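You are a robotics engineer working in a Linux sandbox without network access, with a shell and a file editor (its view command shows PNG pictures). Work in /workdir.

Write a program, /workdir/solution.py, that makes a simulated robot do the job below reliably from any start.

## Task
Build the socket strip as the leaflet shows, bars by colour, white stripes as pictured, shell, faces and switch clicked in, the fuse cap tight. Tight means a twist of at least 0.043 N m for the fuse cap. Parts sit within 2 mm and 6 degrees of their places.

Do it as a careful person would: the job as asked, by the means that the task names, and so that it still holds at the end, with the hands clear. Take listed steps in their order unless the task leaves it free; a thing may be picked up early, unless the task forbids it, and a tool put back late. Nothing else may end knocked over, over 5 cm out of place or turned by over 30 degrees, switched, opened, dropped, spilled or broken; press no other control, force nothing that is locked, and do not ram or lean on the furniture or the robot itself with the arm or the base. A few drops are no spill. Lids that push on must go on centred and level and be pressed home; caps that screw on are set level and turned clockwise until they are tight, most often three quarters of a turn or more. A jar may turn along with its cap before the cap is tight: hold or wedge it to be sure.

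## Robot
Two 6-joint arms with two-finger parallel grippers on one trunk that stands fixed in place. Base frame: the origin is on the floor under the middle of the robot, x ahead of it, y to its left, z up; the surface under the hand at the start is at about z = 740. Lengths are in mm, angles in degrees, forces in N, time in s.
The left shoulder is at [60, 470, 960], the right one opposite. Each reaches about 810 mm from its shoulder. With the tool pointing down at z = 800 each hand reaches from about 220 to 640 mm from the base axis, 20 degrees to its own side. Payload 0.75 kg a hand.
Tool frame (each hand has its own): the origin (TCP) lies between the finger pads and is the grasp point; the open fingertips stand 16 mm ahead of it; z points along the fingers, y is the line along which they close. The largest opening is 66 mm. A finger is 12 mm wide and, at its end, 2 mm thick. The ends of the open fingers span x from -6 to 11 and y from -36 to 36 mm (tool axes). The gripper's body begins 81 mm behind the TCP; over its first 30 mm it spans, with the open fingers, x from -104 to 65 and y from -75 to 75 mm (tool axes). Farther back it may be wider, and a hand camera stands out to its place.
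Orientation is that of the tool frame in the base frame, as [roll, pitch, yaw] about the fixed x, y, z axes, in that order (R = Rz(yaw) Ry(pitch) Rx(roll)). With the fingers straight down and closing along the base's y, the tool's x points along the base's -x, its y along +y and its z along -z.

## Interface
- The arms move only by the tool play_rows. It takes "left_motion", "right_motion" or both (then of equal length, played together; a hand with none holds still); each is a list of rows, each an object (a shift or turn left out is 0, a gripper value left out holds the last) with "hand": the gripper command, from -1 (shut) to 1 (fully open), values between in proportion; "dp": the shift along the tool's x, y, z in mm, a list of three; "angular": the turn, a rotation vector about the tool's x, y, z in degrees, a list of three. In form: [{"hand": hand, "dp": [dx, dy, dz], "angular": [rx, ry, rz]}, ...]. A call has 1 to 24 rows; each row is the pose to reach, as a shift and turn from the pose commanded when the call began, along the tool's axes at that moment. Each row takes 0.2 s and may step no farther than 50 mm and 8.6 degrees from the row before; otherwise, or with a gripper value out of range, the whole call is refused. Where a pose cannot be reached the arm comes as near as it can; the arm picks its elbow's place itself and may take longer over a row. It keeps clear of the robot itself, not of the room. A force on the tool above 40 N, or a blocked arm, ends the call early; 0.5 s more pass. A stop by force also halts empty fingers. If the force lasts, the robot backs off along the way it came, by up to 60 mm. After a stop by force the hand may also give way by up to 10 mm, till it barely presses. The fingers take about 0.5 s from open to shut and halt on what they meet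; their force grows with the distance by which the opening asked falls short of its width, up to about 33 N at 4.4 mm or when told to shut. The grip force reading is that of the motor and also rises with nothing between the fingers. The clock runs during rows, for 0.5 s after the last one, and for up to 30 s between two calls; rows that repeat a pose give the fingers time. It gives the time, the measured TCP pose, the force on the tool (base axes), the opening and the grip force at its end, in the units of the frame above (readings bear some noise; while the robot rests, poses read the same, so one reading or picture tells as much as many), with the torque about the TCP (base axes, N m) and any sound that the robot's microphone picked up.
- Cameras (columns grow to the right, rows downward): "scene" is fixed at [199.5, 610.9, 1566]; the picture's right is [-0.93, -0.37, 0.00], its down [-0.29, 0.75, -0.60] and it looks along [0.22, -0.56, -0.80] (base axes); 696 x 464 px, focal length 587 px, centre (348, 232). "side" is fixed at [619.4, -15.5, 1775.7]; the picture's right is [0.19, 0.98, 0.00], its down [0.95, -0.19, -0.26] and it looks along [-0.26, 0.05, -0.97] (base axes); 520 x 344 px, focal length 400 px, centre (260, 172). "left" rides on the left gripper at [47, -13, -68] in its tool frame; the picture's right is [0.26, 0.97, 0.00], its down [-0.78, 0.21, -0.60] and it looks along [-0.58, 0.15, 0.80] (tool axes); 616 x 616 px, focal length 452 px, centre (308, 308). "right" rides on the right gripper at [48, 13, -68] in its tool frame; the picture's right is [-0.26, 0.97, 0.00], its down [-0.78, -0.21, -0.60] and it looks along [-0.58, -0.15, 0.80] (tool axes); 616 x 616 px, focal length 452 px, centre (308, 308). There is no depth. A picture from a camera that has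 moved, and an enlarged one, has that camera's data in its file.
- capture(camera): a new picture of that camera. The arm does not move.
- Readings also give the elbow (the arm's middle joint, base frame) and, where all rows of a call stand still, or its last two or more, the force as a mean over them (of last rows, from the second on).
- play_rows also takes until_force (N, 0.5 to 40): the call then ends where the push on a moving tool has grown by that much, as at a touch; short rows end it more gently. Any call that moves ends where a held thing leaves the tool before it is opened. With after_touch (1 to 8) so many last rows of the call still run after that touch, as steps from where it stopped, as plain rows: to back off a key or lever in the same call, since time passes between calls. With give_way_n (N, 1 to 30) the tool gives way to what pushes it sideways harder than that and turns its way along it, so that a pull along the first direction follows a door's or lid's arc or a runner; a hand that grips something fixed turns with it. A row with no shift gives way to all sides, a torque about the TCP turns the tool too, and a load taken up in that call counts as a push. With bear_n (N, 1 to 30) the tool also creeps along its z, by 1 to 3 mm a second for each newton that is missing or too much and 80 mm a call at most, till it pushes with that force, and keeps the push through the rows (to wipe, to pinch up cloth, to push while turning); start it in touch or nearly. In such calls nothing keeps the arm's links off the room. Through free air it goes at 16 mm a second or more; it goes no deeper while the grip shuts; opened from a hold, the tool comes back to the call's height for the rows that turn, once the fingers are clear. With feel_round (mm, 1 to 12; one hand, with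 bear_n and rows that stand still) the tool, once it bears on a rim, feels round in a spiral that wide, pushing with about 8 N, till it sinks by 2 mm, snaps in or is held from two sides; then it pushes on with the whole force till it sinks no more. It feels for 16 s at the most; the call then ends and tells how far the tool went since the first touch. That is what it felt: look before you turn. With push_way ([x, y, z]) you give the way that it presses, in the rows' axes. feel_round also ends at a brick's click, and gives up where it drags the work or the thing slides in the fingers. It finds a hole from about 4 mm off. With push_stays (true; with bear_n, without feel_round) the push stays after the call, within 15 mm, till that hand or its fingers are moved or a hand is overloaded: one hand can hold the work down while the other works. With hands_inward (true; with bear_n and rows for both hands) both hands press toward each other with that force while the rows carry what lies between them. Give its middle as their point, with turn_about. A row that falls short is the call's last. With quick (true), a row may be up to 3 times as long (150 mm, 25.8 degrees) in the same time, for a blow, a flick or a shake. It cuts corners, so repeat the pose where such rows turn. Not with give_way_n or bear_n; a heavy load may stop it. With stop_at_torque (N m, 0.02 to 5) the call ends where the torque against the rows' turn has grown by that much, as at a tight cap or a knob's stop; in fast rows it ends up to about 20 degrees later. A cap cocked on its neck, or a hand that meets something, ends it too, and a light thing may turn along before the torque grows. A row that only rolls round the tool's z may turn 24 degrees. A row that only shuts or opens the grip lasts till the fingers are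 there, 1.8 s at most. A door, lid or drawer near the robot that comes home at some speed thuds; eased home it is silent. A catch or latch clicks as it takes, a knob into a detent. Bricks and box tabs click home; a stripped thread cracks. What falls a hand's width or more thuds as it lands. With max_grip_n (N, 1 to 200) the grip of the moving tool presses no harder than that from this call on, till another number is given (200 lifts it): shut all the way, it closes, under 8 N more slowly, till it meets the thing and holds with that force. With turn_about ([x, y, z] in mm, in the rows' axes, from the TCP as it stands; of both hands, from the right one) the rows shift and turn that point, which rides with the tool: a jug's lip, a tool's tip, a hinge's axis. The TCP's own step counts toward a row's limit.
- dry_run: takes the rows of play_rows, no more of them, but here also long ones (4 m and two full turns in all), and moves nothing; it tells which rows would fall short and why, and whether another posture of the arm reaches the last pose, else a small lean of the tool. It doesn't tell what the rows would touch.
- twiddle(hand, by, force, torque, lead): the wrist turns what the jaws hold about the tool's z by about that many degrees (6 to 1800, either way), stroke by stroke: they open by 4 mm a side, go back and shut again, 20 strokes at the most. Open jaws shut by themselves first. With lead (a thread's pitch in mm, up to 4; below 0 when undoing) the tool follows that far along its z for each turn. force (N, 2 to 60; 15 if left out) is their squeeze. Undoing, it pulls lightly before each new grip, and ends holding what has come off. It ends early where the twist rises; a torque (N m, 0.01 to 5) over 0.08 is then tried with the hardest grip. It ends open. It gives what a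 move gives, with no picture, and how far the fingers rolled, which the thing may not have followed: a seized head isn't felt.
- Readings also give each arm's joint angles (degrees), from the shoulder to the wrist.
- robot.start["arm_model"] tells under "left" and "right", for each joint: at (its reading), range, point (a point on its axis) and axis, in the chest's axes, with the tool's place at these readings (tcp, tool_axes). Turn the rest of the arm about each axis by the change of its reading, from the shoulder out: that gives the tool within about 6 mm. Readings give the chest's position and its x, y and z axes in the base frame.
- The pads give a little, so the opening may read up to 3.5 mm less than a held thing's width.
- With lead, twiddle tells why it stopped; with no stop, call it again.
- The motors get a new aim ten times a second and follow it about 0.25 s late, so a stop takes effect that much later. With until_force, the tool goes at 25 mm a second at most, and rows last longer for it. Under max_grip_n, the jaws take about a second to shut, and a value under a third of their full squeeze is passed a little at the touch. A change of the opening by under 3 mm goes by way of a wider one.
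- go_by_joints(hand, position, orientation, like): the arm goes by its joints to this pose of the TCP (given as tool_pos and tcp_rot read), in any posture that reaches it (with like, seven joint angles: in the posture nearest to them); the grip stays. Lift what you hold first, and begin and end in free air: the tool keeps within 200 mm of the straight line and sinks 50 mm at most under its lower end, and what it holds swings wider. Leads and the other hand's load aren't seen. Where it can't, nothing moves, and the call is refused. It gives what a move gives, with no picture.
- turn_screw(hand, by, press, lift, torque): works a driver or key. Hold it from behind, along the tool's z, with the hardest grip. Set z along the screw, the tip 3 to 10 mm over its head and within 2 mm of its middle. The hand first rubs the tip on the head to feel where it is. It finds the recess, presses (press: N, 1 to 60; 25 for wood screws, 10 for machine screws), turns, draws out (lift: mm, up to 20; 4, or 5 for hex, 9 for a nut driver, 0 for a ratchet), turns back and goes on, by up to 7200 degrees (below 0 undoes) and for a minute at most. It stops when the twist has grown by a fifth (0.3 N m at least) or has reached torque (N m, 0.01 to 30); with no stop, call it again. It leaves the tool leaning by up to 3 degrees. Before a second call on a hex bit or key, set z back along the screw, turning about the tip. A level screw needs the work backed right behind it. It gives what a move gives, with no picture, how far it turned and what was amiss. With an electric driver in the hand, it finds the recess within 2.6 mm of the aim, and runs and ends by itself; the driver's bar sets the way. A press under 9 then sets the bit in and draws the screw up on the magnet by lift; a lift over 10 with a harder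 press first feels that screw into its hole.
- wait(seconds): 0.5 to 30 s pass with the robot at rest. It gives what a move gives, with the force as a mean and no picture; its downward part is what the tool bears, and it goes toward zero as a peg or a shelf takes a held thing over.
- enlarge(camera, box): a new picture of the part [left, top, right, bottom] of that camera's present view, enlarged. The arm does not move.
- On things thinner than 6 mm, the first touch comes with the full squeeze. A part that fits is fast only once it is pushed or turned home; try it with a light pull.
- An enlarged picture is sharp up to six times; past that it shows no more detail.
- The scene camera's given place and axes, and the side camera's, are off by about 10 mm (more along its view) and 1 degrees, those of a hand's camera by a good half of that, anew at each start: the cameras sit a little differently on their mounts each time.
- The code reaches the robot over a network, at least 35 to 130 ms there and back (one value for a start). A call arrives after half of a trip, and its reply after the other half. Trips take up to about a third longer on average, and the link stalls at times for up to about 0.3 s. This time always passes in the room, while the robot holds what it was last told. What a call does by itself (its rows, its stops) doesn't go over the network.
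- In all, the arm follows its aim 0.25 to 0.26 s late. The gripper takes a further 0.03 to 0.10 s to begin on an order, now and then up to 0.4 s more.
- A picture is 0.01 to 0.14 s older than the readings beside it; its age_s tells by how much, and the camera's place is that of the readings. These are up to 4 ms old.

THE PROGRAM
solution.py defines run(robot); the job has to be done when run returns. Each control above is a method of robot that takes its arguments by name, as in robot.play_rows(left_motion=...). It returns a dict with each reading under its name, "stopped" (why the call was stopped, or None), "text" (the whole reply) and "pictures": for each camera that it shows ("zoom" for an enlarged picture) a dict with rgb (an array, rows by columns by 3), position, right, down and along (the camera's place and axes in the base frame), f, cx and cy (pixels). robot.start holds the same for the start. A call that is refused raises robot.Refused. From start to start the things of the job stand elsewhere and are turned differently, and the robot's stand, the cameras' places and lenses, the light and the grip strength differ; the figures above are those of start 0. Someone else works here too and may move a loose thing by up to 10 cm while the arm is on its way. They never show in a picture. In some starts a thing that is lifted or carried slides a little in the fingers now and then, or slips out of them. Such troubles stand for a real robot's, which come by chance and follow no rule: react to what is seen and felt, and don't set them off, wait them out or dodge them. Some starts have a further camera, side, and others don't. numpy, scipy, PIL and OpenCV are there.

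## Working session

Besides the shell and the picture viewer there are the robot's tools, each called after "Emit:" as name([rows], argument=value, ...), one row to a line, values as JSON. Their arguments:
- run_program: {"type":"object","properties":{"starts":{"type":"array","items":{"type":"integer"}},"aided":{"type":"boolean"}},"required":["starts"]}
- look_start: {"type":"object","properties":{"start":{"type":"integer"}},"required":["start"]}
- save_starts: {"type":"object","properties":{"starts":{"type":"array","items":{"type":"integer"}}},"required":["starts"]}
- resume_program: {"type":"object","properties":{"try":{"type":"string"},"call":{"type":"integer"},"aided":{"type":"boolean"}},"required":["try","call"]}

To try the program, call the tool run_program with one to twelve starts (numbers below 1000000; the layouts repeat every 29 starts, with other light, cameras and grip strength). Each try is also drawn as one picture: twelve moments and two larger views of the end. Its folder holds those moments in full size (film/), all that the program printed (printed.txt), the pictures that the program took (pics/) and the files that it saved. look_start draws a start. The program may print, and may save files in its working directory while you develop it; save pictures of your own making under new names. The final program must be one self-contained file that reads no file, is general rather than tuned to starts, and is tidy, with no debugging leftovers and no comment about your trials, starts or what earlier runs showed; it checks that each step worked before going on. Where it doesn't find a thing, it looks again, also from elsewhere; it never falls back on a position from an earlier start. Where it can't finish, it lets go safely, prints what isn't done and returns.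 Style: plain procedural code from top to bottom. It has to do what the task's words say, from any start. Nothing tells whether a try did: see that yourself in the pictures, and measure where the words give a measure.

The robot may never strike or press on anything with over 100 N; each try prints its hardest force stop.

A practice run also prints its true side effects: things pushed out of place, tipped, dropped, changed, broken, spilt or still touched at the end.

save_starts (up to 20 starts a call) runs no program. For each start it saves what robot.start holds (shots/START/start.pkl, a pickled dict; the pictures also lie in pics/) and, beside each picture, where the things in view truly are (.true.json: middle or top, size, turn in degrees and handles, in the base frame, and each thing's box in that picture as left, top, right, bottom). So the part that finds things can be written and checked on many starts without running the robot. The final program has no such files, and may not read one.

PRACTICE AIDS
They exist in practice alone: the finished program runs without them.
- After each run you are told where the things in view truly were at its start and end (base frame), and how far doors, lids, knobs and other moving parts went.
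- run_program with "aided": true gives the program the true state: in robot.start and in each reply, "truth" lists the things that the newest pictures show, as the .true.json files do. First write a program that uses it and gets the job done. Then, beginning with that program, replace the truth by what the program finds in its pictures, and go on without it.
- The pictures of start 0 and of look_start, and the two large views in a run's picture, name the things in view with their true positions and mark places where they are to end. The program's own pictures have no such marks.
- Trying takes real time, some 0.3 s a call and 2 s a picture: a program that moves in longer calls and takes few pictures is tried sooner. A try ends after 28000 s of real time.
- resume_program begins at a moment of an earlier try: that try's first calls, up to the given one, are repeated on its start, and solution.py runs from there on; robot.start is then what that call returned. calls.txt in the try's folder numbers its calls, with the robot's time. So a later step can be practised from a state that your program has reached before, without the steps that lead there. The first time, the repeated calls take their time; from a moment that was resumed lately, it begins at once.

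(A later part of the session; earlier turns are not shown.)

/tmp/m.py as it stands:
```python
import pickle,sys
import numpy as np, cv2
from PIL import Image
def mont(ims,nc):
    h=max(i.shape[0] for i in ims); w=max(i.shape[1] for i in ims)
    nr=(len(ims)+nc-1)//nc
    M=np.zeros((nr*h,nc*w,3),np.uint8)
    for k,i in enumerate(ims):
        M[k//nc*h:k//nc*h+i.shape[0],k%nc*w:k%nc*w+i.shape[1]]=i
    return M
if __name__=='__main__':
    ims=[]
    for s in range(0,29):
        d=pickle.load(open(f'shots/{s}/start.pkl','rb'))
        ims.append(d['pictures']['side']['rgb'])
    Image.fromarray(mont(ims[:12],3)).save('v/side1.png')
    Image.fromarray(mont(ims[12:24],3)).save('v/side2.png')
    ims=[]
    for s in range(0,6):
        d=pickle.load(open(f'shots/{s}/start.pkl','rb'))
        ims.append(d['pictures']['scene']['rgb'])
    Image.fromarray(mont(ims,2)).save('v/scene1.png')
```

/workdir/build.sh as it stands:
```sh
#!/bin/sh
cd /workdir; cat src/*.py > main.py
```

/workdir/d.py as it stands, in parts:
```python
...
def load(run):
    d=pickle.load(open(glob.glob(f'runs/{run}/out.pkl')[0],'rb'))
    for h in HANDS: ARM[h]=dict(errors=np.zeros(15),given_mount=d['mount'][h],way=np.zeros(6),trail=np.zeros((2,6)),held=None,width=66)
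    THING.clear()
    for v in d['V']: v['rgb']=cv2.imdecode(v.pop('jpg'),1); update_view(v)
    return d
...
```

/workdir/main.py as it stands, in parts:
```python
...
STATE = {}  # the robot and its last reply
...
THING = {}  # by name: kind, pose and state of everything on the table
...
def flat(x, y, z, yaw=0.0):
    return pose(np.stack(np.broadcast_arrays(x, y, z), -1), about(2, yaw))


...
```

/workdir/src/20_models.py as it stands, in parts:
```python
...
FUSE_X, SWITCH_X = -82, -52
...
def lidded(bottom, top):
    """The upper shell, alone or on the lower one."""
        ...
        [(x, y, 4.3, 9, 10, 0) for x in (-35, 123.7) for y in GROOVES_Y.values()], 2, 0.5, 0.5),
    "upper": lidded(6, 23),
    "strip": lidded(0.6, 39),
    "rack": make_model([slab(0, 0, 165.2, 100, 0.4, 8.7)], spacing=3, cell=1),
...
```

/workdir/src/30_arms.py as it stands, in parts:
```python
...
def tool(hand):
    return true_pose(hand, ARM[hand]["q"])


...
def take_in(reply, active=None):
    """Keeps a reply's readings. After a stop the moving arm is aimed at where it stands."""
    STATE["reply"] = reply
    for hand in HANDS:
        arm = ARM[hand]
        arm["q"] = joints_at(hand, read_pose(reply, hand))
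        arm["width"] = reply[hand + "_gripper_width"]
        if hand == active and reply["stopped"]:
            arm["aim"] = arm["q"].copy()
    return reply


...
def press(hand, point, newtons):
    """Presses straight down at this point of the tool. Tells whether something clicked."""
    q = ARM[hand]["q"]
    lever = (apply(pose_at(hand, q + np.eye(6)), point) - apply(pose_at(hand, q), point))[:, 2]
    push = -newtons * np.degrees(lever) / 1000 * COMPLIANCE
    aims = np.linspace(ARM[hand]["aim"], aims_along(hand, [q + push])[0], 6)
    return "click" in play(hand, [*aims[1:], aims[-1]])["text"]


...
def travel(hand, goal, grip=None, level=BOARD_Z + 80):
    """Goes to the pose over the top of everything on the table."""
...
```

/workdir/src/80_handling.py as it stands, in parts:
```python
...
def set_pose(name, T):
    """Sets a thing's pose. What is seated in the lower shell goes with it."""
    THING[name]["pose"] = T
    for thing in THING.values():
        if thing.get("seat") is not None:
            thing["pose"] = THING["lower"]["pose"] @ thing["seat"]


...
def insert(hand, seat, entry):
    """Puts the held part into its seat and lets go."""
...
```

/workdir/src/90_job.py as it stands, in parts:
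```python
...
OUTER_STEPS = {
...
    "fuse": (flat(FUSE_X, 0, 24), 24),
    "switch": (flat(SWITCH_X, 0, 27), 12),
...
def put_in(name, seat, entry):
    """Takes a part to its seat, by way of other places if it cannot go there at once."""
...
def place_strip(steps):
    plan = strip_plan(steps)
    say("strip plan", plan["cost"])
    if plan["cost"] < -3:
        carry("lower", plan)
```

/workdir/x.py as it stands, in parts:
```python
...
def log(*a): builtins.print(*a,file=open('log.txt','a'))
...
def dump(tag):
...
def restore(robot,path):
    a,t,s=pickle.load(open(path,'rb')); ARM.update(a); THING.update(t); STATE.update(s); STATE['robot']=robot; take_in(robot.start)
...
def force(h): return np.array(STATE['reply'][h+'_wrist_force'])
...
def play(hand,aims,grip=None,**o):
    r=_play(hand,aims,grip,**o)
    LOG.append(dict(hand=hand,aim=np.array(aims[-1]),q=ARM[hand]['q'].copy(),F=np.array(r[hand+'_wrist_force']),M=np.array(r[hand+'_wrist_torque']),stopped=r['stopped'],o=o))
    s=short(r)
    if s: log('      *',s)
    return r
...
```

```bash
cd /workdir; cat src/80_handling.py src/90_job.py; cat x.py solution.py; cat d.py
```

```text
# ---------------------------------------------------------------------------- handling


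CLICKING = ("upper", "face", "switch")


def middle_of(name):
    return apply(THING[name]["pose"], MODEL[THING[name]["kind"]]["mid"])


def radius_of(name):
    model = MODEL[THING[name]["kind"]]
    return norm(model["high"] - model["low"]) / 2


def screens_for(name):
    """The things that may hide a part of this one."""
    return [(thing["kind"], thing["pose"]) for other, thing in THING.items()
            if other != name and thing["pose"] is not None
            and norm(middle_of(other) - middle_of(name)) < radius_of(other) + radius_of(name) + 30]


def set_pose(name, T):
    """Sets a thing's pose. What is seated in the lower shell goes with it."""
    THING[name]["pose"] = T
    for thing in THING.values():
        if thing.get("seat") is not None:
            thing["pose"] = THING["lower"]["pose"] @ thing["seat"]


def refit(name, views, prior, stages=WIDE, least=0.25, guesses=()):
    """Fits a known thing anew, from where it is thought to be. Tells whether it was seen."""
    thing = THING[name]
    model, screens = MODEL[thing["kind"]], screens_for(name)
    T, score, firmness = best_fit(views, model, [thing["pose"], *guesses], prior, stages=stages,
                                  screens=screens, expected=thing["pose"])
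    note(name, views[0], T, score, firmness)
    if score > least:
        set_pose(name, T)
    return score > least


def look_at_strip(hand):
    if not refit("lower", [snap(hand)], belief([3, 3, 0.3], [0.2, 0.2, 1.5]), least=0.4):
        raise StripMoved("the strip is not where it was")


def look_in_hand(hand):
    """Finds how the part sits between the fingers."""
    arm = ARM[hand]
    name, T = arm["held"], tool(hand)
    if abs(arm["width"] - arm["held_width"]) > 3:
        raise Trouble("the %s slipped from the fingers" % name)
    THING[name]["pose"] = T @ arm["grip"]
    view = snap(hand, middle_of(name), radius_of(name) + 8)
    if not refit(name, [view], belief([2, 0.3, 0.6], [0.5, 3, 0.7], T[:3, :3]), NARROW, 0.15):
        raise Trouble("the %s does not sit in the fingers as it should" % name)
    arm["grip"] = inv(T) @ THING[name]["pose"]


def rise(hand, height, grip=None):
    return follow(hand, straight(hand, tool(hand), moved(tool(hand), height * Z), 5), grip)


def pick(name, hand, index):
    arm, thing = ARM[hand], THING[name]
    grasp, width, opening, release = (grasps_of(thing["kind"])[key][index]
                                      for key in ("pose", "width", "opening", "release"))
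    bring(hand, moved(thing["pose"] @ grasp, 38 * Z))
    view = snap(hand, middle_of(name), radius_of(name) + 15)
    if not refit(name, [view], belief([3, 3, 0.4], [1, 1, 4]), least=0.2):
        raise Trouble("the %s is not where it was" % name)
    goal = thing["pose"] @ grasp
    depth = apply(thing["pose"], hull_of(thing["kind"]))[:, 2].max() - apply(goal, 16 * Z)[2]
    for _ in range(3):
        settle(hand, moved(goal, (depth + 5) * Z), 1.3, opening)
        follow(hand, straight(hand, tool(hand), goal, 2.5))
        say("   at grasp", error_at(hand, goal))
        if norm(error_at(hand, goal)) < 2.5:
            break
        rise(hand, depth + 5)
    else:
        raise Trouble("the fingers do not get round the %s" % name)
    set_grip(hand, 0)
    say("   closed", arm["width"], width, error_at(hand, goal))
    arm.update(held=name, grip=inv(tool(hand)) @ thing["pose"], held_width=width - 1, release=release)
    if abs(arm["width"] - arm["held_width"]) > 2.5:
        raise Trouble("the fingers did not close on the %s" % name)
    if not rise(hand, 30):
        raise Trouble("the %s slipped from the fingers" % name)


def let_go(hand):
    relax(hand)
    set_grip(hand, ARM[hand]["release"])
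    ARM[hand]["held"] = None
    rise(hand, 35)
    set_grip(hand, 66)


def dive(hand, place, height):
    """Lifts the held part a little and lowers it to this height over the place.

    A bar dips one end into its groove, slides to the groove's end and is laid down from there.
    """
    poses = [moved(place, (height + 9) * Z), moved(place, height * Z)]
    if THING[ARM[hand]["held"]]["kind"] == "bar":
        lean = pose(-75 * X, about(1, -3)) @ pose(75 * X)
        poses = [place @ pose([x, 0, z]) @ lean for x, z in ((2.5, 11), (2.5, 2), (-1.5, 1.5))]
        poses.append(place @ pose([-0.7, 0, -2]))
    poses = [T @ inv(ARM[hand]["grip"]) for T in poses]
    path = straight(hand, tool(hand), poses[0], 10)
    path.append(path[-1])
    for start, end in zip(poses, poses[1:]):
        path += straight(hand, start, end, 2)
    follow(hand, path)


def lower_in(hand, place, entry, tries=16):
    """Lowers the held part into its seat with light touches. Tells whether it went in.

    Where it catches, it is lifted and tried at the likeliest place that has not yet failed.
    """
    grip, kind = ARM[hand]["grip"], THING[ARM[hand]["held"]]["kind"]
    goal, point = place @ inv(grip), apply(grip, np.array([FUSE_X, 0, 10]) * (kind == "upper"))
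    offsets = np.dstack([*np.mgrid[-3:3.1:0.2, -3:3.1:0.2], np.zeros((31, 31))])
    odds = np.exp(-0.5 * np.sum((offsets @ goal[:3, :2] / [1.0, 0.7]) ** 2, 2))
    home = {"upper": 3.5, "face": 3.5, "switch": 3.5}.get(kind, 1.0)
    follow(hand, straight(hand, tool(hand), moved(goal, (entry + 30) * Z), 15))
    settle(hand, moved(goal, (entry + 3) * Z), 1.0, point=point)
    drift, level = np.zeros(3), entry
    for _ in range(tries):
        target = offsets.reshape(-1, 3)[ndimage.gaussian_filter(odds, 3).argmax()]
        dive(hand, moved(place, target - drift), level - 4.5)
        error = error_at(hand, goal, point)
        say("   peck", target @ place[:3, :3], error @ place[:3, :3], force(hand))
        while home < error[2] < level - 2.5 and kind != "bar":
            level = error[2]
            follow(hand, straight(hand, tool(hand), moved(goal, target - drift + max(level - 5, -3) * Z), 2))
            error = error_at(hand, goal, point)
            say("      on", error @ place[:3, :3], force(hand))
        if error[2] <= home:
            return True
        level = min(error[2] + 1, entry)
        odds *= 1 - 0.6 * np.exp(-np.sum((offsets - error)[..., :2] ** 2, 2) / 0.8)
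        drift += 0.3 * (error - target) * [1, 1, 0]
    return False


def click_home(hand, point):
    for newtons in (12, 20, 28):
        clicked = press(hand, point, newtons)
        say("   press", newtons, clicked, tool(hand)[:3, 3], force(hand))
        if clicked:
            return True
    return False


def stand_off(hand, goal, entry):
    """A pose over the seat from which the strip shows best past the fingers and the part."""
    arm, strip = ARM[hand], THING["lower"]
    view = dict(snap_blank(hand))
    options = []
    for shift in [0 * X] + [65 * about(2, a)[:, 0] for a in range(0, 360, 45)]:
        T = moved(goal, shift + (entry + 45) * Z)
        if within_range(joints_for(hand, T), 2):
            view["camera"] = T @ mount(hand)
            held = [(THING[arm["held"]]["kind"], T @ arm["grip"])]
            normal = edges_in_view(view, MODEL[strip["kind"]], strip["pose"], held)[2]
            options.append((np.linalg.eigvalsh(normal.T @ normal)[0] - norm(shift) / 10, T))
    return max(options, key=lambda option: option[0])[1]


def set_down(hand, place):
    arm = ARM[hand]
    name = arm["held"]
    travel(hand, moved(place @ inv(arm["grip"]), 35 * Z))
    look_in_hand(hand)
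    goal = place @ inv(arm["grip"])
    settle(hand, moved(goal, 5 * Z), 2)
    follow(hand, straight(hand, tool(hand), moved(goal, -1.5 * Z), 2.5))
    set_pose(name, place)
    let_go(hand)


def carry(name, plan):
    """Moves a thing to another place on the board, and looks how it has come to lie."""
    say("carry", name, plan["hand"], round(plan["cost"], 1), plan["place"][:3, 3], yaw_of(plan["place"]).round(), "tilt", angle_between(plan["place"][2, :3], Z).round())
    pick(name, plan["hand"], plan["grasp"])
    set_down(plan["hand"], plan["place"])
    if name == "lower":
        look_at_strip(plan["hand"])
    elif plan["place"][2, 2] < 0.999:
        find_again(name)


def insert(hand, seat, entry):
    """Puts the held part into its seat and lets go."""
    arm = ARM[hand]
    name = arm["held"]
    for _ in range(3):
        travel(hand, stand_off(hand, THING["lower"]["pose"] @ seat @ inv(arm["grip"]), entry))
        look_in_hand(hand)
        look_at_strip(hand)
        if lower_in(hand, THING["lower"]["pose"] @ seat, entry):
            break
        rise(hand, entry + 15)
    else:
        raise Trouble("the %s does not go in" % name)
    if THING[name]["kind"] in CLICKING:
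        click_home(hand, 16 * Z)
    let_go(hand)
    THING[name]["pose"] = THING["lower"]["pose"] @ seat


def seat_gap(name, seat):
    """Looks from the side how far the part's highest corner stands above its place in the seat."""
    thing, strip = THING[name], THING["lower"]
    across = strip["pose"][:3, 1] * np.sign(strip["pose"][:3, 1] @ (shoulder(STATE["active"]) - middle_of(name)))
    view = look_at(middle_of(name), radius_of(name) + 40, toward=Z + 0.8 * across, distance=200)
    if not refit("lower", [view], belief([3, 3, 0.3], [0.2, 0.2, 1.5]), least=0.3):
        raise StripMoved("the strip is not where it was")
    place = thing["pose"] = strip["pose"] @ seat
    kind, prior, found = thing["kind"], belief([0.7, 0.4, 2], [2, 2, 1], place[:3, :3]), []
    for height in (0, 2.5, 5, 7.5):
        T, score, _ = fit([view], MODEL[kind], moved(place, height * Z), prior, NARROW, screens_for(name))
        found.append((score + colour_match(view, kind, paint_of(name), T) - 0.005 * height, T))
    value, T = max(found, key=lambda pair: pair[0])
    note(name, view, T, value, np.eye(6))
    say("   ", np.round([100 * v for v, _ in found]))
    thing["pose"] = T
    return (apply(T, hull_of(kind)) - apply(place, hull_of(kind)))[:, 2].max() if value > 0.25 else np.inf


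def recover(name):
    """Frees the hand, setting down what it still holds, and finds the part anew."""
    hand = STATE["active"]
    arm = ARM[hand]
    rest()
    if arm["held"] and arm["width"] > 2.5:
        raise Trouble("holding")
    arm["held"] = None
    rise(hand, 40)
    find_again(name)


# ---------------------------------------------------------------------------- the job

# For each part its seat in the lower shell, and how far above that it meets the seat's mouth.
INNER_STEPS = {
    **{colour + " bar": (flat(45, y, 3), 7) for colour, y in GROOVES_Y.items()},
    "inlet": (flat(-119, 0, 3), 19),
    "holder": (flat(FUSE_X, 0, 3), 7),
    "upper": (flat(0, 0, 16), 21.7),
}
OUTER_STEPS = {
    **{"shutter %d" % i: (flat(x, 0, 29.3), 2.7) for i, x in enumerate(SOCKETS_X, 1)},
    **{"face %d" % i: (flat(x, 0, 33), 6) for i, x in enumerate(SOCKETS_X, 1)},
    "fuse": (flat(FUSE_X, 0, 24), 24),
    "switch": (flat(SWITCH_X, 0, 27), 12),
    "cap": (flat(FUSE_X, 0, 48), 0),
}


def mark_seated(name, seat):
    """From now on the part goes with the strip. The upper shell hides all but the holder."""
    THING[name]["seat"] = seat
    set_pose("lower", THING["lower"]["pose"])
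    if name == "upper":
        THING["lower"]["kind"] = "strip"
        for hidden in set(INNER_STEPS) - {"holder"}:
            del THING[hidden]


def put_in(name, seat, entry):
    """Takes a part to its seat, by way of other places if it cannot go there at once."""
    for _ in range(8):
        try:
            plan = direct_plan(name, seat)
            say(name, "direct", plan["hand"], round(plan["cost"], 1), "t", STATE["reply"]["time_s"])
            if plan["cost"] > 6 and THING[name]["kind"] not in ("bar", "upper"):
                staging = stage_plan(name, seat)
                if staging["cost"] + 2 < plan["cost"]:
                    carry(name, staging)
                    continue
            if np.isinf(plan["cost"]):
                break
            pick(name, plan["hand"], plan["grasp"])
            insert(plan["hand"], plan["place"], entry)
            gap = seat_gap(name, plan["place"])
            print("gap", name, round(gap, 1))
            return mark_seated(name, plan["place"])
        except StripMoved:
            raise
        except Trouble as trouble:
            print("Trying again:", trouble)
            recover(name)
    raise Trouble("the %s could not be put in" % name)


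def place_strip(steps):
    plan = strip_plan(steps)
    say("strip plan", plan["cost"])
    if plan["cost"] < -3:
        carry("lower", plan)
# development helpers
import sys; sys.path.insert(0,'/workdir')
from main import *
import main, pickle, time
np.set_printoptions(precision=1,suppress=True,linewidth=200)
N=[0]
import builtins
def log(*a): builtins.print(*a,file=open('log.txt','a'))
def note(name,view,T,score,firmness):
    th=THING[name]; m=MODEL[th['kind']]; before=T if th['pose'] is None else th['pose']; im=view['rgb'].copy()
    for u in edges_in_view(view,m,T,screens_for(name))[1]: cv2.circle(im,(int(u[0]*8),int(u[1]*8)),5,(255,0,255),-1,cv2.LINE_AA,3)
    N[0]+=1; cv2.imwrite(f'n{N[0]:03d}_{name}.jpg'.replace(' ','_'),im[...,::-1])
    sd=np.sqrt(np.diag(inv(firmness+belief(50,50))))
    log(f'  [{N[0]}] {sys._getframe(2).f_code.co_name} {name} {score:.2f}',apply(T,m['mid'])-apply(before,m['mid']),turn_of(T@inv(before)),'sd',sd[:3])
main.say=log
def both(*a): log(*a); builtins.print(*a)
main.print=both
main.note=note
KIND={'lower shell':'lower','upper shell':'upper','power inlet':'inlet','fuse holder':'holder','ceramic fuse':'fuse','safety shutter':'shutter','switch button':'switch','fuse cap':'cap','socket face':'face'}
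def from_truth(TR,L):
    tl=[t for t in TR if t['name']=='lower shell'][0]
    W=L['lower']@inv(flat(*tl['centre'][:2],751,tl['yaw'])); STATE['board']=L['board']; STATE['W']=W
    for t in TR:
        kind='bar' if 'bar' in t['name'] else KIND.get(t['name'])
        if not kind: continue
        name=t['name'].split()[0]+' bar' if kind=='bar' else kind
        if kind in('shutter','face'): name+=' %d'%sum(x['kind']==kind for x in THING.values())
        THING[name]=dict(kind=kind,pose=L.get(kind,W@flat(*t['centre'][:2],t['foot_top_z'][0],t['yaw'])),tilt=t['tilt'])
    THING['rack']=dict(kind='rack',pose=moved(THING['green bar']['pose'],-2*Z)); THING['block']=dict(kind='block',pose=moved(THING['fuse']['pose'],-2*Z))
def dump(tag):
    pickle.dump((ARM,THING,{k:v for k,v in STATE.items() if k not in('robot','reply','lens')}),open(f'state_{tag}.pkl','wb')); log('dump',tag,'t',STATE['reply']['time_s'])
def restore(robot,path):
    a,t,s=pickle.load(open(path,'rb')); ARM.update(a); THING.update(t); STATE.update(s); STATE['robot']=robot; take_in(robot.start)
SEAT={**{c+' bar':(flat(45,y,3),7) for c,y in GROOVES_Y.items()},'inlet':(flat(-118.6,0,3),19),'holder':(flat(-82,0,3),7),'upper':(flat(0,0,16),21.7),**{f'shutter {i}':(flat(u,0,29.3),2.7) for i,u in enumerate(SOCKETS_X)},**{f'face {i}':(flat(u,0,32),7) for i,u in enumerate(SOCKETS_X)},'fuse':(flat(-82,0,24),24),'switch':(flat(-52,0,27),12),'cap':(flat(-82,0,44),4)}
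def force(h): return np.array(STATE['reply'][h+'_wrist_force'])
def sound(): return [l for l in STATE['reply']['text'].split('\n') if 'sound' in l.lower() or 'click' in l.lower()]
def tell(robot,h,names):
    r=robot.capture(camera='scene'); W=STATE['W']
    lo=[t for t in r['truth'] if t['name']=='lower shell']
    for t in r['truth']:
        if any(n in t['name'] for n in names): print('   truth',t['name'],t['centre'],t['yaw'],t['tilt'],t.get('foot_top_z'))
LOG=[]
_play=main.play
def play(hand,aims,grip=None,**o):
    r=_play(hand,aims,grip,**o)
    LOG.append(dict(hand=hand,aim=np.array(aims[-1]),q=ARM[hand]['q'].copy(),F=np.array(r[hand+'_wrist_force']),M=np.array(r[hand+'_wrist_torque']),stopped=r['stopped'],o=o))
    s=short(r)
    if s: log('      *',s)
    return r
main.play=play
def short(r): return ' | '.join(l for l in r['text'].split('\n') if l and not any(l.startswith(k) for k in('left_','right_','chest','time_s','left joints','right joints','stops so far')))[:260]
main.force=force


def report(TR):
    tl=[t for t in TR if t['name']=='lower shell'][0]; W=STATE['W']=THING['lower']['pose']@inv(flat(*tl['centre'][:2],751,tl['yaw'])); o=[]
    for n,th in THING.items():
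        c=[t for t in TR if (n.split()[0] in t['name'] and 'bar' in t['name'] if th['kind']=='bar' else KIND.get(t['name'])==th['kind'])]
        if not c or th['pose'] is None: continue
        t=min(c,key=lambda t:norm(apply(W,np.array(t['centre']))-middle_of(n))); e=norm(apply(W,np.array(t['centre']))-middle_of(n)); per=360/FOLD[th['kind']]
        dy=(yaw_of(inv(W)@th['pose'])-t['yaw']+per/2)%per-per/2 if per>20 and t['tilt']<60 else 0; dt=angle_between(th['pose'][:3,2],Z)-t['tilt']
        if e>3 or abs(dy)>4 or abs(dt)>4: o.append(f'{n} e{e:.0f} yaw{dy:.0f} tilt{dt:.0f}')
    print('REPORT',o,'t',STATE['reply']['time_s'],'cpu',round(time.process_time()))
import sys; sys.path.insert(0,'/workdir')
from x import *
def run(robot):
    restore(robot,'/workdir/runs/022_start14/state_survey.pkl')
    try:
        place_strip(INNER_STEPS)
        for name,step in INNER_STEPS.items(): put_in(name,*step); dump(name)
    except Trouble as t: print('END',t)
from main import *
import main, pickle, glob, json, time
from m import mont
from PIL import Image
np.set_printoptions(precision=2,suppress=True,linewidth=170)
def load(run):
    d=pickle.load(open(glob.glob(f'runs/{run}/out.pkl')[0],'rb'))
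    for h in HANDS: ARM[h]=dict(errors=np.zeros(15),given_mount=d['mount'][h],way=np.zeros(6),trail=np.zeros((2,6)),held=None,width=66)
    THING.clear()
    for v in d['V']: v['rgb']=cv2.imdecode(v.pop('jpg'),1); update_view(v)
    return d
def draw(view,model,T,im=None,col=(255,0,255),screens=()):
    im=view['rgb'].copy() if im is None else im
    for u in edges_in_view(view,MODEL[model] if isinstance(model,str) else model,T,screens)[1]: cv2.circle(im,(int(u[0]*8),int(u[1]*8)),5,col,-1,cv2.LINE_AA,3)
    return im
def show(ims,nc,name='a',scale=1):
    M=mont(ims,nc)
    if scale!=1: M=cv2.resize(M,None,fx=scale,fy=scale,interpolation=cv2.INTER_AREA)
    Image.fromarray(M).save(f'v/{name}.png')
def truth(s):
    th={}
    for f in glob.glob(f'shots/{s%29}/pics/*.true.json'):
        for t in json.load(open(f))['things']: th[(t['name'],tuple(t['centre']))]=t
    return list(th.values())
def setup(run):
    d=load(run)
    for h in HANDS: ARM[h]['errors']=d['errors'][h]
    for v in d['V']: update_view(v)
    STATE['board']=d['L']['board']
    for k in('lower','upper'): THING[k]=dict(kind=k,pose=d['L'][k])
    d['S']=[v for v in d['V'] if v['name']=='survey']; balance_white(d['S'])
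    tl=[t for t in d['truth'] if t['name']=='lower shell'][0]; d['W']=d['L']['lower']@inv(flat(*tl['centre'][:2],751,tl['yaw']))
    return d
RUNS=['011_start6','011_start19']+[f'012_start{s}' for s in(1,4,5,7,8,9,10,12,13,16,20,27)]
def state(run,tag):
    a,t,s=pickle.load(open(f'runs/{run}/state_{tag}.pkl','rb')); ARM.update(a); THING.clear(); THING.update(t); STATE.update(s)
def pic(run,name,hand,width=None):
    j=json.load(open(f'runs/{run}/pics/{name}.json')); j['rgb']=cv2.imread(f'runs/{run}/pics/{name}.png')[...,::-1].copy()
    if width is not None: ARM[hand]['width']=width
    return make_view(hand,j)
def rect(view,T,x0,x1,y0,y1,z,s=16):
    """view rectified onto plane z of frame T, with mm ticks"""
    xs,ys=np.arange(x0,x1,1/s),np.arange(y0,y1,1/s); P=np.dstack([*np.meshgrid(xs,ys),np.full((len(ys),len(xs)),z)])
    im=cv2.remap(view['rgb'],project(view,apply(T,P)).astype(np.float32),None,cv2.INTER_CUBIC); im=np.uint8(255*(im/max(np.percentile(im,99),1)).clip(0,1)**.8)
    for x in range(int(np.ceil(x0)),int(x1)):
        u=int((x-x0)*s); cv2.line(im,(u,0),(u,14 if x%5==0 else 6),(255,255,0),1)
        if x%5==0: cv2.putText(im,str(x),(u-12,28),0,.4,(255,255,0),1)
    for y in range(int(np.ceil(y0)),int(y1)):
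        u=int((y-y0)*s); cv2.line(im,(0,u),(14 if y%5==0 else 6,u),(255,255,0),1)
        if y%5==0: cv2.putText(im,str(y),(16,u+4),0,.4,(255,255,0),1)
    return im
```

```bash
cd /workdir; ls runs/024_start14 | head -80 | tr '\n' ' '; echo; tail -32 runs/024_start14/log.txt; python3 -c "
import json,glob
f=sorted(glob.glob('shots/14/pics/*scene*.true.json'))[0]
for t in json.load(open(f))['things']: print({k:v for k,v in t.items() if k not in ('box',)})
" | cut -c1-260
```

```text
calls.txt film film.png log.txt n001_lower.jpg n002_lower.jpg n003_lower.jpg n004_brown_bar.jpg n005_brown_bar.jpg n006_lower.jpg n007_lower.jpg n008_brown_bar.jpg n009_green_bar.jpg n010_green_bar.jpg n011_lower.jpg n012_lower.jpg n013_green_bar.jpg n014_blue_bar.jpg n015_blue_bar.jpg n016_lower.jpg n017_lower.jpg n018_blue_bar.jpg n019_inlet.jpg n020_inlet.jpg n021_lower.jpg n022_lower.jpg n023_inlet.jpg n024_holder.jpg n025_holder.jpg n026_lower.jpg n027_lower.jpg n028_holder.jpg n029_upper.jpg n030_upper.jpg n031_lower.jpg n032_lower.jpg n033_upper.jpg pics printed.txt solution.py state_blue bar.pkl state_brown bar.pkl state_green bar.pkl state_holder.pkl state_inlet.pkl state_upper.pkl 
   closed 15.0 16.0 [ 0.6 -0.7  1. ]
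  [25] look_in_hand holder 0.49 [ 0.3 -0.5  0.4] [-0.5 -0.  -0.1] sd [0.1 0.1 0.3]
  [26] look_at_strip lower 0.73 [ 0.4 -0.1  0. ] [ 0.   0.  -0.1] sd [0.1 0.2 0.4]
   peck [0. 0. 0.] [ 0.3 -1.3  6.8] [-3.9  2.4  7.7]
   peck [-0.1  0.2  0. ] [-1.1 -0.6  6.7] [0.6 0.4 7.8]
   peck [-0.1  0.2  0. ] [0.4 0.4 3.4] [ 1.2 -0.6  1.8]
      on [-0.3 -0.2  0.1] [ 1.  -0.2  3.4]
  [27] seat_gap lower 0.72 [-0.3  0.2  0. ] [-0.  -0.1  0.1] sd [0.2 0.1 0.3]
  [28] put_in holder 0.51 [ 0.1 -0.3  0.7] [ 0.1 -0.8 -0.1] sd [1. 1. 1.]
    [51. 48. 30. 31.]
gap holder 0.9
dump holder t 503.7
upper direct left 0.0 t 503.7
  [29] pick upper 0.78 [-0.1 -0.3  0.1] [ 0.1 -0.2 -0.1] sd [0.1 0.1 0.3]
   at grasp [-0.6 -1.   0.7]
   closed 55.4 56.0 [-0.3 -1.   0.7]
  [30] look_in_hand upper 0.59 [ 0.1 -0.1  0.4] [-0.1 -0.   0. ] sd [0.1 0.1 0.2]
  [31] look_at_strip lower 0.74 [-0.3 -0.5 -0. ] [-0.  0. -0.] sd [1.1 0.3 2.8]
   peck [0. 0. 0.] [-0.4 -0.7 20.4] [-3.  1.  4.]
   peck [0.2 0.1 0. ] [-0.  -0.4 16.2] [-0.3  0.2 -0.2]
      on [ 0.6  1.9 10.7] [ 1.1  0.3 -0.5]
      on [1.  0.4 5.7] [ 1.1 -0.9  0.1]
      on [0.6 0.7 2.4] [-0.3 -0.5  0.5]
      * heard: snap
   press 12 False [549.5 199.3 797.2] [ 0.   1.4 17.4]
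   press 20 False [549.6 199.3 797.2] [-1.2  1.9 26.1]
   press 28 False [549.8 199.1 795.6] [-0.8  2.6 33.6]
  [32] seat_gap lower 0.82 [ 0.6 -0.2  0. ] [-0. -0. -0.] sd [25.1 34.8 41.1]
  [33] put_in upper 0.66 [0.1 0.  0.9] [-0.1  0.1 -0. ] sd [1. 1. 1.]
    [66. 65. 64. 10.]
gap upper 1.1
dump upper t 546.6
{'name': 'lower shell', 'centre': [509.0, -30.0, 762.0], 'size': [260.0, 56.0, 22.0], 'yaw': -90.0, 'tilt': 0, 'foot_top_z': [751.0, 773.0]}
{'name': 'brown contact bar', 'centre': [359.0, 187.0, 764.0], 'size': [150.0, 5.0, 22.0], 'yaw': -90.0, 'tilt': 0, 'foot_top_z': [753.0, 775.0]}
{'name': 'green contact bar', 'centre': [394.0, 187.0, 764.0], 'size': [150.0, 5.0, 22.0], 'yaw': -90.0, 'tilt': 0, 'foot_top_z': [753.0, 775.0]}
{'name': 'blue contact bar', 'centre': [429.0, 187.0, 764.0], 'size': [150.0, 5.0, 22.0], 'yaw': -90.0, 'tilt': 0, 'foot_top_z': [753.0, 775.0]}
{'name': 'power inlet', 'centre': [323.0, -46.0, 763.0], 'size': [22.0, 34.0, 24.0], 'yaw': 139.0, 'tilt': 0, 'foot_top_z': [751.0, 775.0]}
{'name': 'fuse holder', 'centre': [483.0, 218.0, 773.0], 'size': [20.0, 20.0, 45.0], 'yaw': -59.0, 'tilt': 0, 'foot_top_z': [751.0, 796.0]}
{'name': 'ceramic fuse', 'centre': [357.0, -200.0, 769.0], 'size': [6.0, 6.0, 32.0], 'yaw': -90.0, 'tilt': 0, 'foot_top_z': [753.0, 785.0]}
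{'name': 'safety shutter', 'centre': [336.0, 45.0, 757.0], 'size': [22.0, 16.0, 13.0], 'yaw': -150.0, 'tilt': 0, 'foot_top_z': [751.0, 764.0]}
{'name': 'safety shutter', 'centre': [453.0, -252.0, 757.0], 'size': [22.0, 16.0, 13.0], 'yaw': 83.0, 'tilt': 0, 'foot_top_z': [751.0, 764.0]}
{'name': 'safety shutter', 'centre': [292.0, -99.0, 746.0], 'size': [22.0, 16.0, 13.0], 'yaw': -112.0, 'tilt': 0, 'foot_top_z': [740.0, 753.0]}
{'name': 'upper shell', 'centre': [414.0, -30.0, 762.0], 'size': [260.0, 56.0, 23.0], 'yaw': -90.0, 'tilt': 0, 'foot_top_z': [751.0, 774.0]}
{'name': 'switch button', 'centre': [370.0, -383.0, 752.0], 'size': [22.0, 22.0, 25.0], 'yaw': 43.0, 'tilt': 0, 'foot_top_z': [740.0, 765.0]}
{'name': 'fuse cap', 'centre': [357.0, -315.0, 758.0], 'size': [18.0, 18.0, 15.0], 'yaw': 90.0, 'tilt': 0, 'foot_top_z': [751.0, 766.0]}
{'name': 'socket face', 'centre': [603.0, -154.0, 758.0], 'size': [46.0, 46.0, 15.0], 'yaw': -156.0, 'tilt': 0, 'foot_top_z': [751.0, 766.0]}
{'name': 'socket face', 'centre': [580.0, -342.0, 758.0], 'size': [46.0, 46.0, 15.0], 'yaw': -13.0, 'tilt': 0, 'foot_top_z': [751.0, 766.0]}
{'name': 'socket face', 'centre': [631.0, -240.0, 758.0], 'size': [46.0, 46.0, 15.0], 'yaw': -58.0, 'tilt': 0, 'foot_top_z': [751.0, 766.0]}
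```

```bash
cd /workdir; python3 - <<'E'
import re
def sub(f,a,b,n=1):
    s=open(f).read(); assert a in s,(f,a); open(f,'w').write(s.replace(a,b,n))
sub('src/20_models.py','"upper": lidded(6, 23)','"upper": lidded(5.6, 23)')
sub('src/20_models.py','lidded(0.6, 39)','lidded(0.6, 40)')
sub('src/30_arms.py','''    STATE["reply"] = reply
''','''    STATE["reply"] = reply
    STATE["clicks"] = STATE.get("clicks", 0) + any(sound in reply.get("text", "") for sound in ("snap", "click"))
''')
sub('src/30_arms.py','''    """Presses straight down at this point of the tool. Tells whether something clicked."""''','''    """Presses straight down at this point of the tool."""''')
sub('src/30_arms.py','''    return "click" in play(hand, [*aims[1:], aims[-1]])["text"]''','''    play(hand, [*aims[1:], aims[-1]])''')
sub('src/80_handling.py','''    for newtons in (12, 20, 28):
        clicked = press(hand, point, newtons)
        say("   press", newtons, clicked, tool(hand)[:3, 3], force(hand))
        if clicked:
            return True
    return False''','''    for newtons in (8, 14, 20):
        if not STATE["clicks"]:
            press(hand, point, newtons)
            say("   press", newtons, tool(hand)[:3, 3], force(hand))
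    return STATE["clicks"] > 0''')
sub('src/80_handling.py','''    name = arm["held"]
    for _ in range(3):
        travel(hand, stand_off''','''    name, STATE["clicks"] = arm["held"], 0
    for _ in range(3):
        travel(hand, stand_off''')
sub('src/90_job.py','(flat(0, 0, 16), 21.7)','(flat(0, 0, 17), 20.7)')
sub('src/90_job.py','flat(x, 0, 29.3)','flat(x, 0, 30.3)')
sub('src/90_job.py','flat(x, 0, 33)','flat(x, 0, 34)')
sub('src/90_job.py','flat(SWITCH_X, 0, 27)','flat(SWITCH_X, 0, 28)')
E
./build.sh; cat > solution.py <<'E'
import sys; sys.path.insert(0,'/workdir')
from x import *
def run(robot):
    restore(robot,'/workdir/runs/024_start14/state_upper.pkl')
    log([k for k in robot.start if 'left' not in k and 'right' not in k])
    THING['upper']['seat']=flat(0,0,17); set_pose('lower',THING['lower']['pose'])
    try:
        place_strip(OUTER_STEPS)
        for name,step in list(OUTER_STEPS.items())[:-1]: put_in(name,*step); dump(name)
    except Trouble as t: print('END',t)
E
```

```text
(no output)
```

Emit:
resume_program(try="024_start14", call=270)

```text
start 14: the program crashed; ended at 547 s after 0 calls; force stops 0; side effects: none; picture: runs/025_start14/film.png
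truly, at the start (base frame, mm): lower shell middle [509.0, -30.0, 762.0], turned -90.0 degrees; brown contact bar middle [359.0, 187.0, 764.0], turned -90.0 degrees; green contact bar middle [394.0, 187.0, 764.0], turned -90.0 degrees; blue contact bar middle [429.0, 187.0, 764.0], turned -90.0 degrees; power inlet middle [323.0, -46.0, 763.0], turned 139.0 degrees; fuse holder middle [483.0, 218.0, 773.0], turned -59.0 degrees; ceramic fuse middle [357.0, -200.0, 769.0], turned -90.0 degrees; safety shutter middle [336.0, 45.0, 757.0], turned -150.0 degrees; safety shutter middle [453.0, -252.0, 757.0], turned 83.0 degrees; safety shutter middle [292.0, -99.0, 746.0], turned -112.0 degrees; upper shell middle [414.0, -30.0, 762.0], turned -90.0 degrees; switch button middle [370.0, -383.0, 752.0], turned 43.0 degrees; fuse cap middle [357.0, -315.0, 758.0], turned 90.0 degrees; socket face middle [603.0, -154.0, 758.0], turned -156.0 degrees; socket face middle [580.0, -342.0, 758.0], turned -13.0 degrees; socket face middle [631.0, -240.0, 758.0], turned -58.0 degrees
truly, at the end (base frame, mm): lower shell middle [529.0, 154.0, 762.0], turned -106.0 degrees; brown contact bar middle [504.0, 115.0, 765.0], turned -106.0 degrees; green contact bar middle [518.0, 110.0, 765.0], turned 74.0 degrees; blue contact bar middle [531.0, 106.0, 765.0], turned 74.0 degrees; power inlet middle [562.0, 268.0, 766.0], turned -105.0 degrees; fuse holder middle [552.0, 232.0, 776.0], turned -16.0 degrees; safety shutter middle [336.0, 45.0, 757.0], turned -150.0 degrees; safety shutter middle [453.0, -252.0, 757.0], turned 83.0 degrees; safety shutter middle [292.0, -99.0, 746.0], turned -112.0 degrees; upper shell middle [529.0, 154.0, 780.0], turned -106.0 degrees; switch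 button middle [370.0, -383.0, 752.0], turned 43.0 degrees; fuse cap middle [357.0, -315.0, 758.0], turned 90.0 degrees; socket face middle [603.0, -154.0, 758.0], turned -157.0 degrees; socket face middle [580.0, -342.0, 758.0], turned -13.0 degrees; socket face middle [631.0, -240.0, 758.0], turned -58.0 degrees; grey work board middle [479.0, -30.0, 752.0], turned -90.0 degrees
Traceback (most recent call last):
  File "solution.py", line 6, in run
    THING['upper']['seat']=flat(0,0,17); set_pose('lower',THING['lower']['pose'])
    ~~~~~^^^^^^^^^
KeyError: 'upper'
```

```bash
cd /workdir; sed -i "/THING\['upper'\]/d" solution.py
```

```text
(no output)
```

Emit:
resume_program(try="024_start14", call=270)

```text
start 14: the program ran to its end; ended at 1008 s after 272 calls; force stops 0; side effects: st fuse is still touched; picture: runs/026_start14/film.png
truly, at the start (base frame, mm): lower shell middle [509.0, -30.0, 762.0], turned -90.0 degrees; brown contact bar middle [359.0, 187.0, 764.0], turned -90.0 degrees; green contact bar middle [394.0, 187.0, 764.0], turned -90.0 degrees; blue contact bar middle [429.0, 187.0, 764.0], turned -90.0 degrees; power inlet middle [323.0, -46.0, 763.0], turned 139.0 degrees; fuse holder middle [483.0, 218.0, 773.0], turned -59.0 degrees; ceramic fuse middle [357.0, -200.0, 769.0], turned -90.0 degrees; safety shutter middle [336.0, 45.0, 757.0], turned -150.0 degrees; safety shutter middle [453.0, -252.0, 757.0], turned 83.0 degrees; safety shutter middle [292.0, -99.0, 746.0], turned -112.0 degrees; upper shell middle [414.0, -30.0, 762.0], turned -90.0 degrees; switch button middle [370.0, -383.0, 752.0], turned 43.0 degrees; fuse cap middle [357.0, -315.0, 758.0], turned 90.0 degrees; socket face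 middle [603.0, -154.0, 758.0], turned -156.0 degrees; socket face middle [580.0, -342.0, 758.0], turned -13.0 degrees; socket face middle [631.0, -240.0, 758.0], turned -58.0 degrees
truly, at the end (base frame, mm): lower shell middle [429.0, -88.0, 762.0], turned -60.0 degrees; fuse holder middle [388.0, -18.0, 776.0], turned 30.0 degrees; ceramic fuse middle [389.0, -17.0, 831.0], turned -20.0 degrees; safety shutter middle [426.0, -84.0, 788.0], turned 120.0 degrees; safety shutter middle [451.0, -127.0, 788.0], turned 120.0 degrees; safety shutter middle [476.0, -172.0, 788.0], turned -60.0 degrees; upper shell middle [429.0, -88.0, 780.0], turned -60.0 degrees; switch button middle [370.0, -383.0, 752.0], turned 43.0 degrees; fuse cap middle [357.0, -315.0, 758.0], turned 90.0 degrees; socket face middle [426.0, -84.0, 793.0], turned -60.0 degrees; socket face middle [476.0, -171.0, 793.0], turned -60.0 degrees; socket face middle [451.0, -127.0, 793.0], turned -60.0 degrees; grey work board middle [479.0, -30.0, 752.0], turned -90.0 degrees; folded white t-shirt middle [493.0, 466.0, 769.0], turned -89.0 degrees; folded white t-shirt middle [510.0, 471.0, 749.0], turned -91.0 degrees; socket strip leaflet middle [816.0, 44.0, 873.0], turned -93.0 degrees
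truly, parts that move: card tray left front ear turns from 90 (shut) to 0 (open) degrees: 0 at the start, 0 to 0 on the way, 0 at the end; card tray left inner wall turns from 90 (shut) to 0 (open) degrees: 0 at the start, 0 to 0 on the way, 0 at the end; card tray left wall top turns from 90 (shut) to 0 (open) degrees: 0 at the start, 0 to 0 on the way, 0 at the end; card tray left outer wall turns from 90 (shut) to 0 (open) degrees: 0 at the start, 0 to 0 on the way, 0 at the end; card tray left back ear turns from 90 (shut) to 0 (open) degrees: 0 at the start, 0 to 0 on the way, 0 at the end
gap shutter 1 -0.5
gap shutter 2 0.1
gap shutter 3 -0.9
gap face 1 -0.1
gap face 2 0.3
gap face 3 0.1
Trying again: the fuse does not go in
END holding
```

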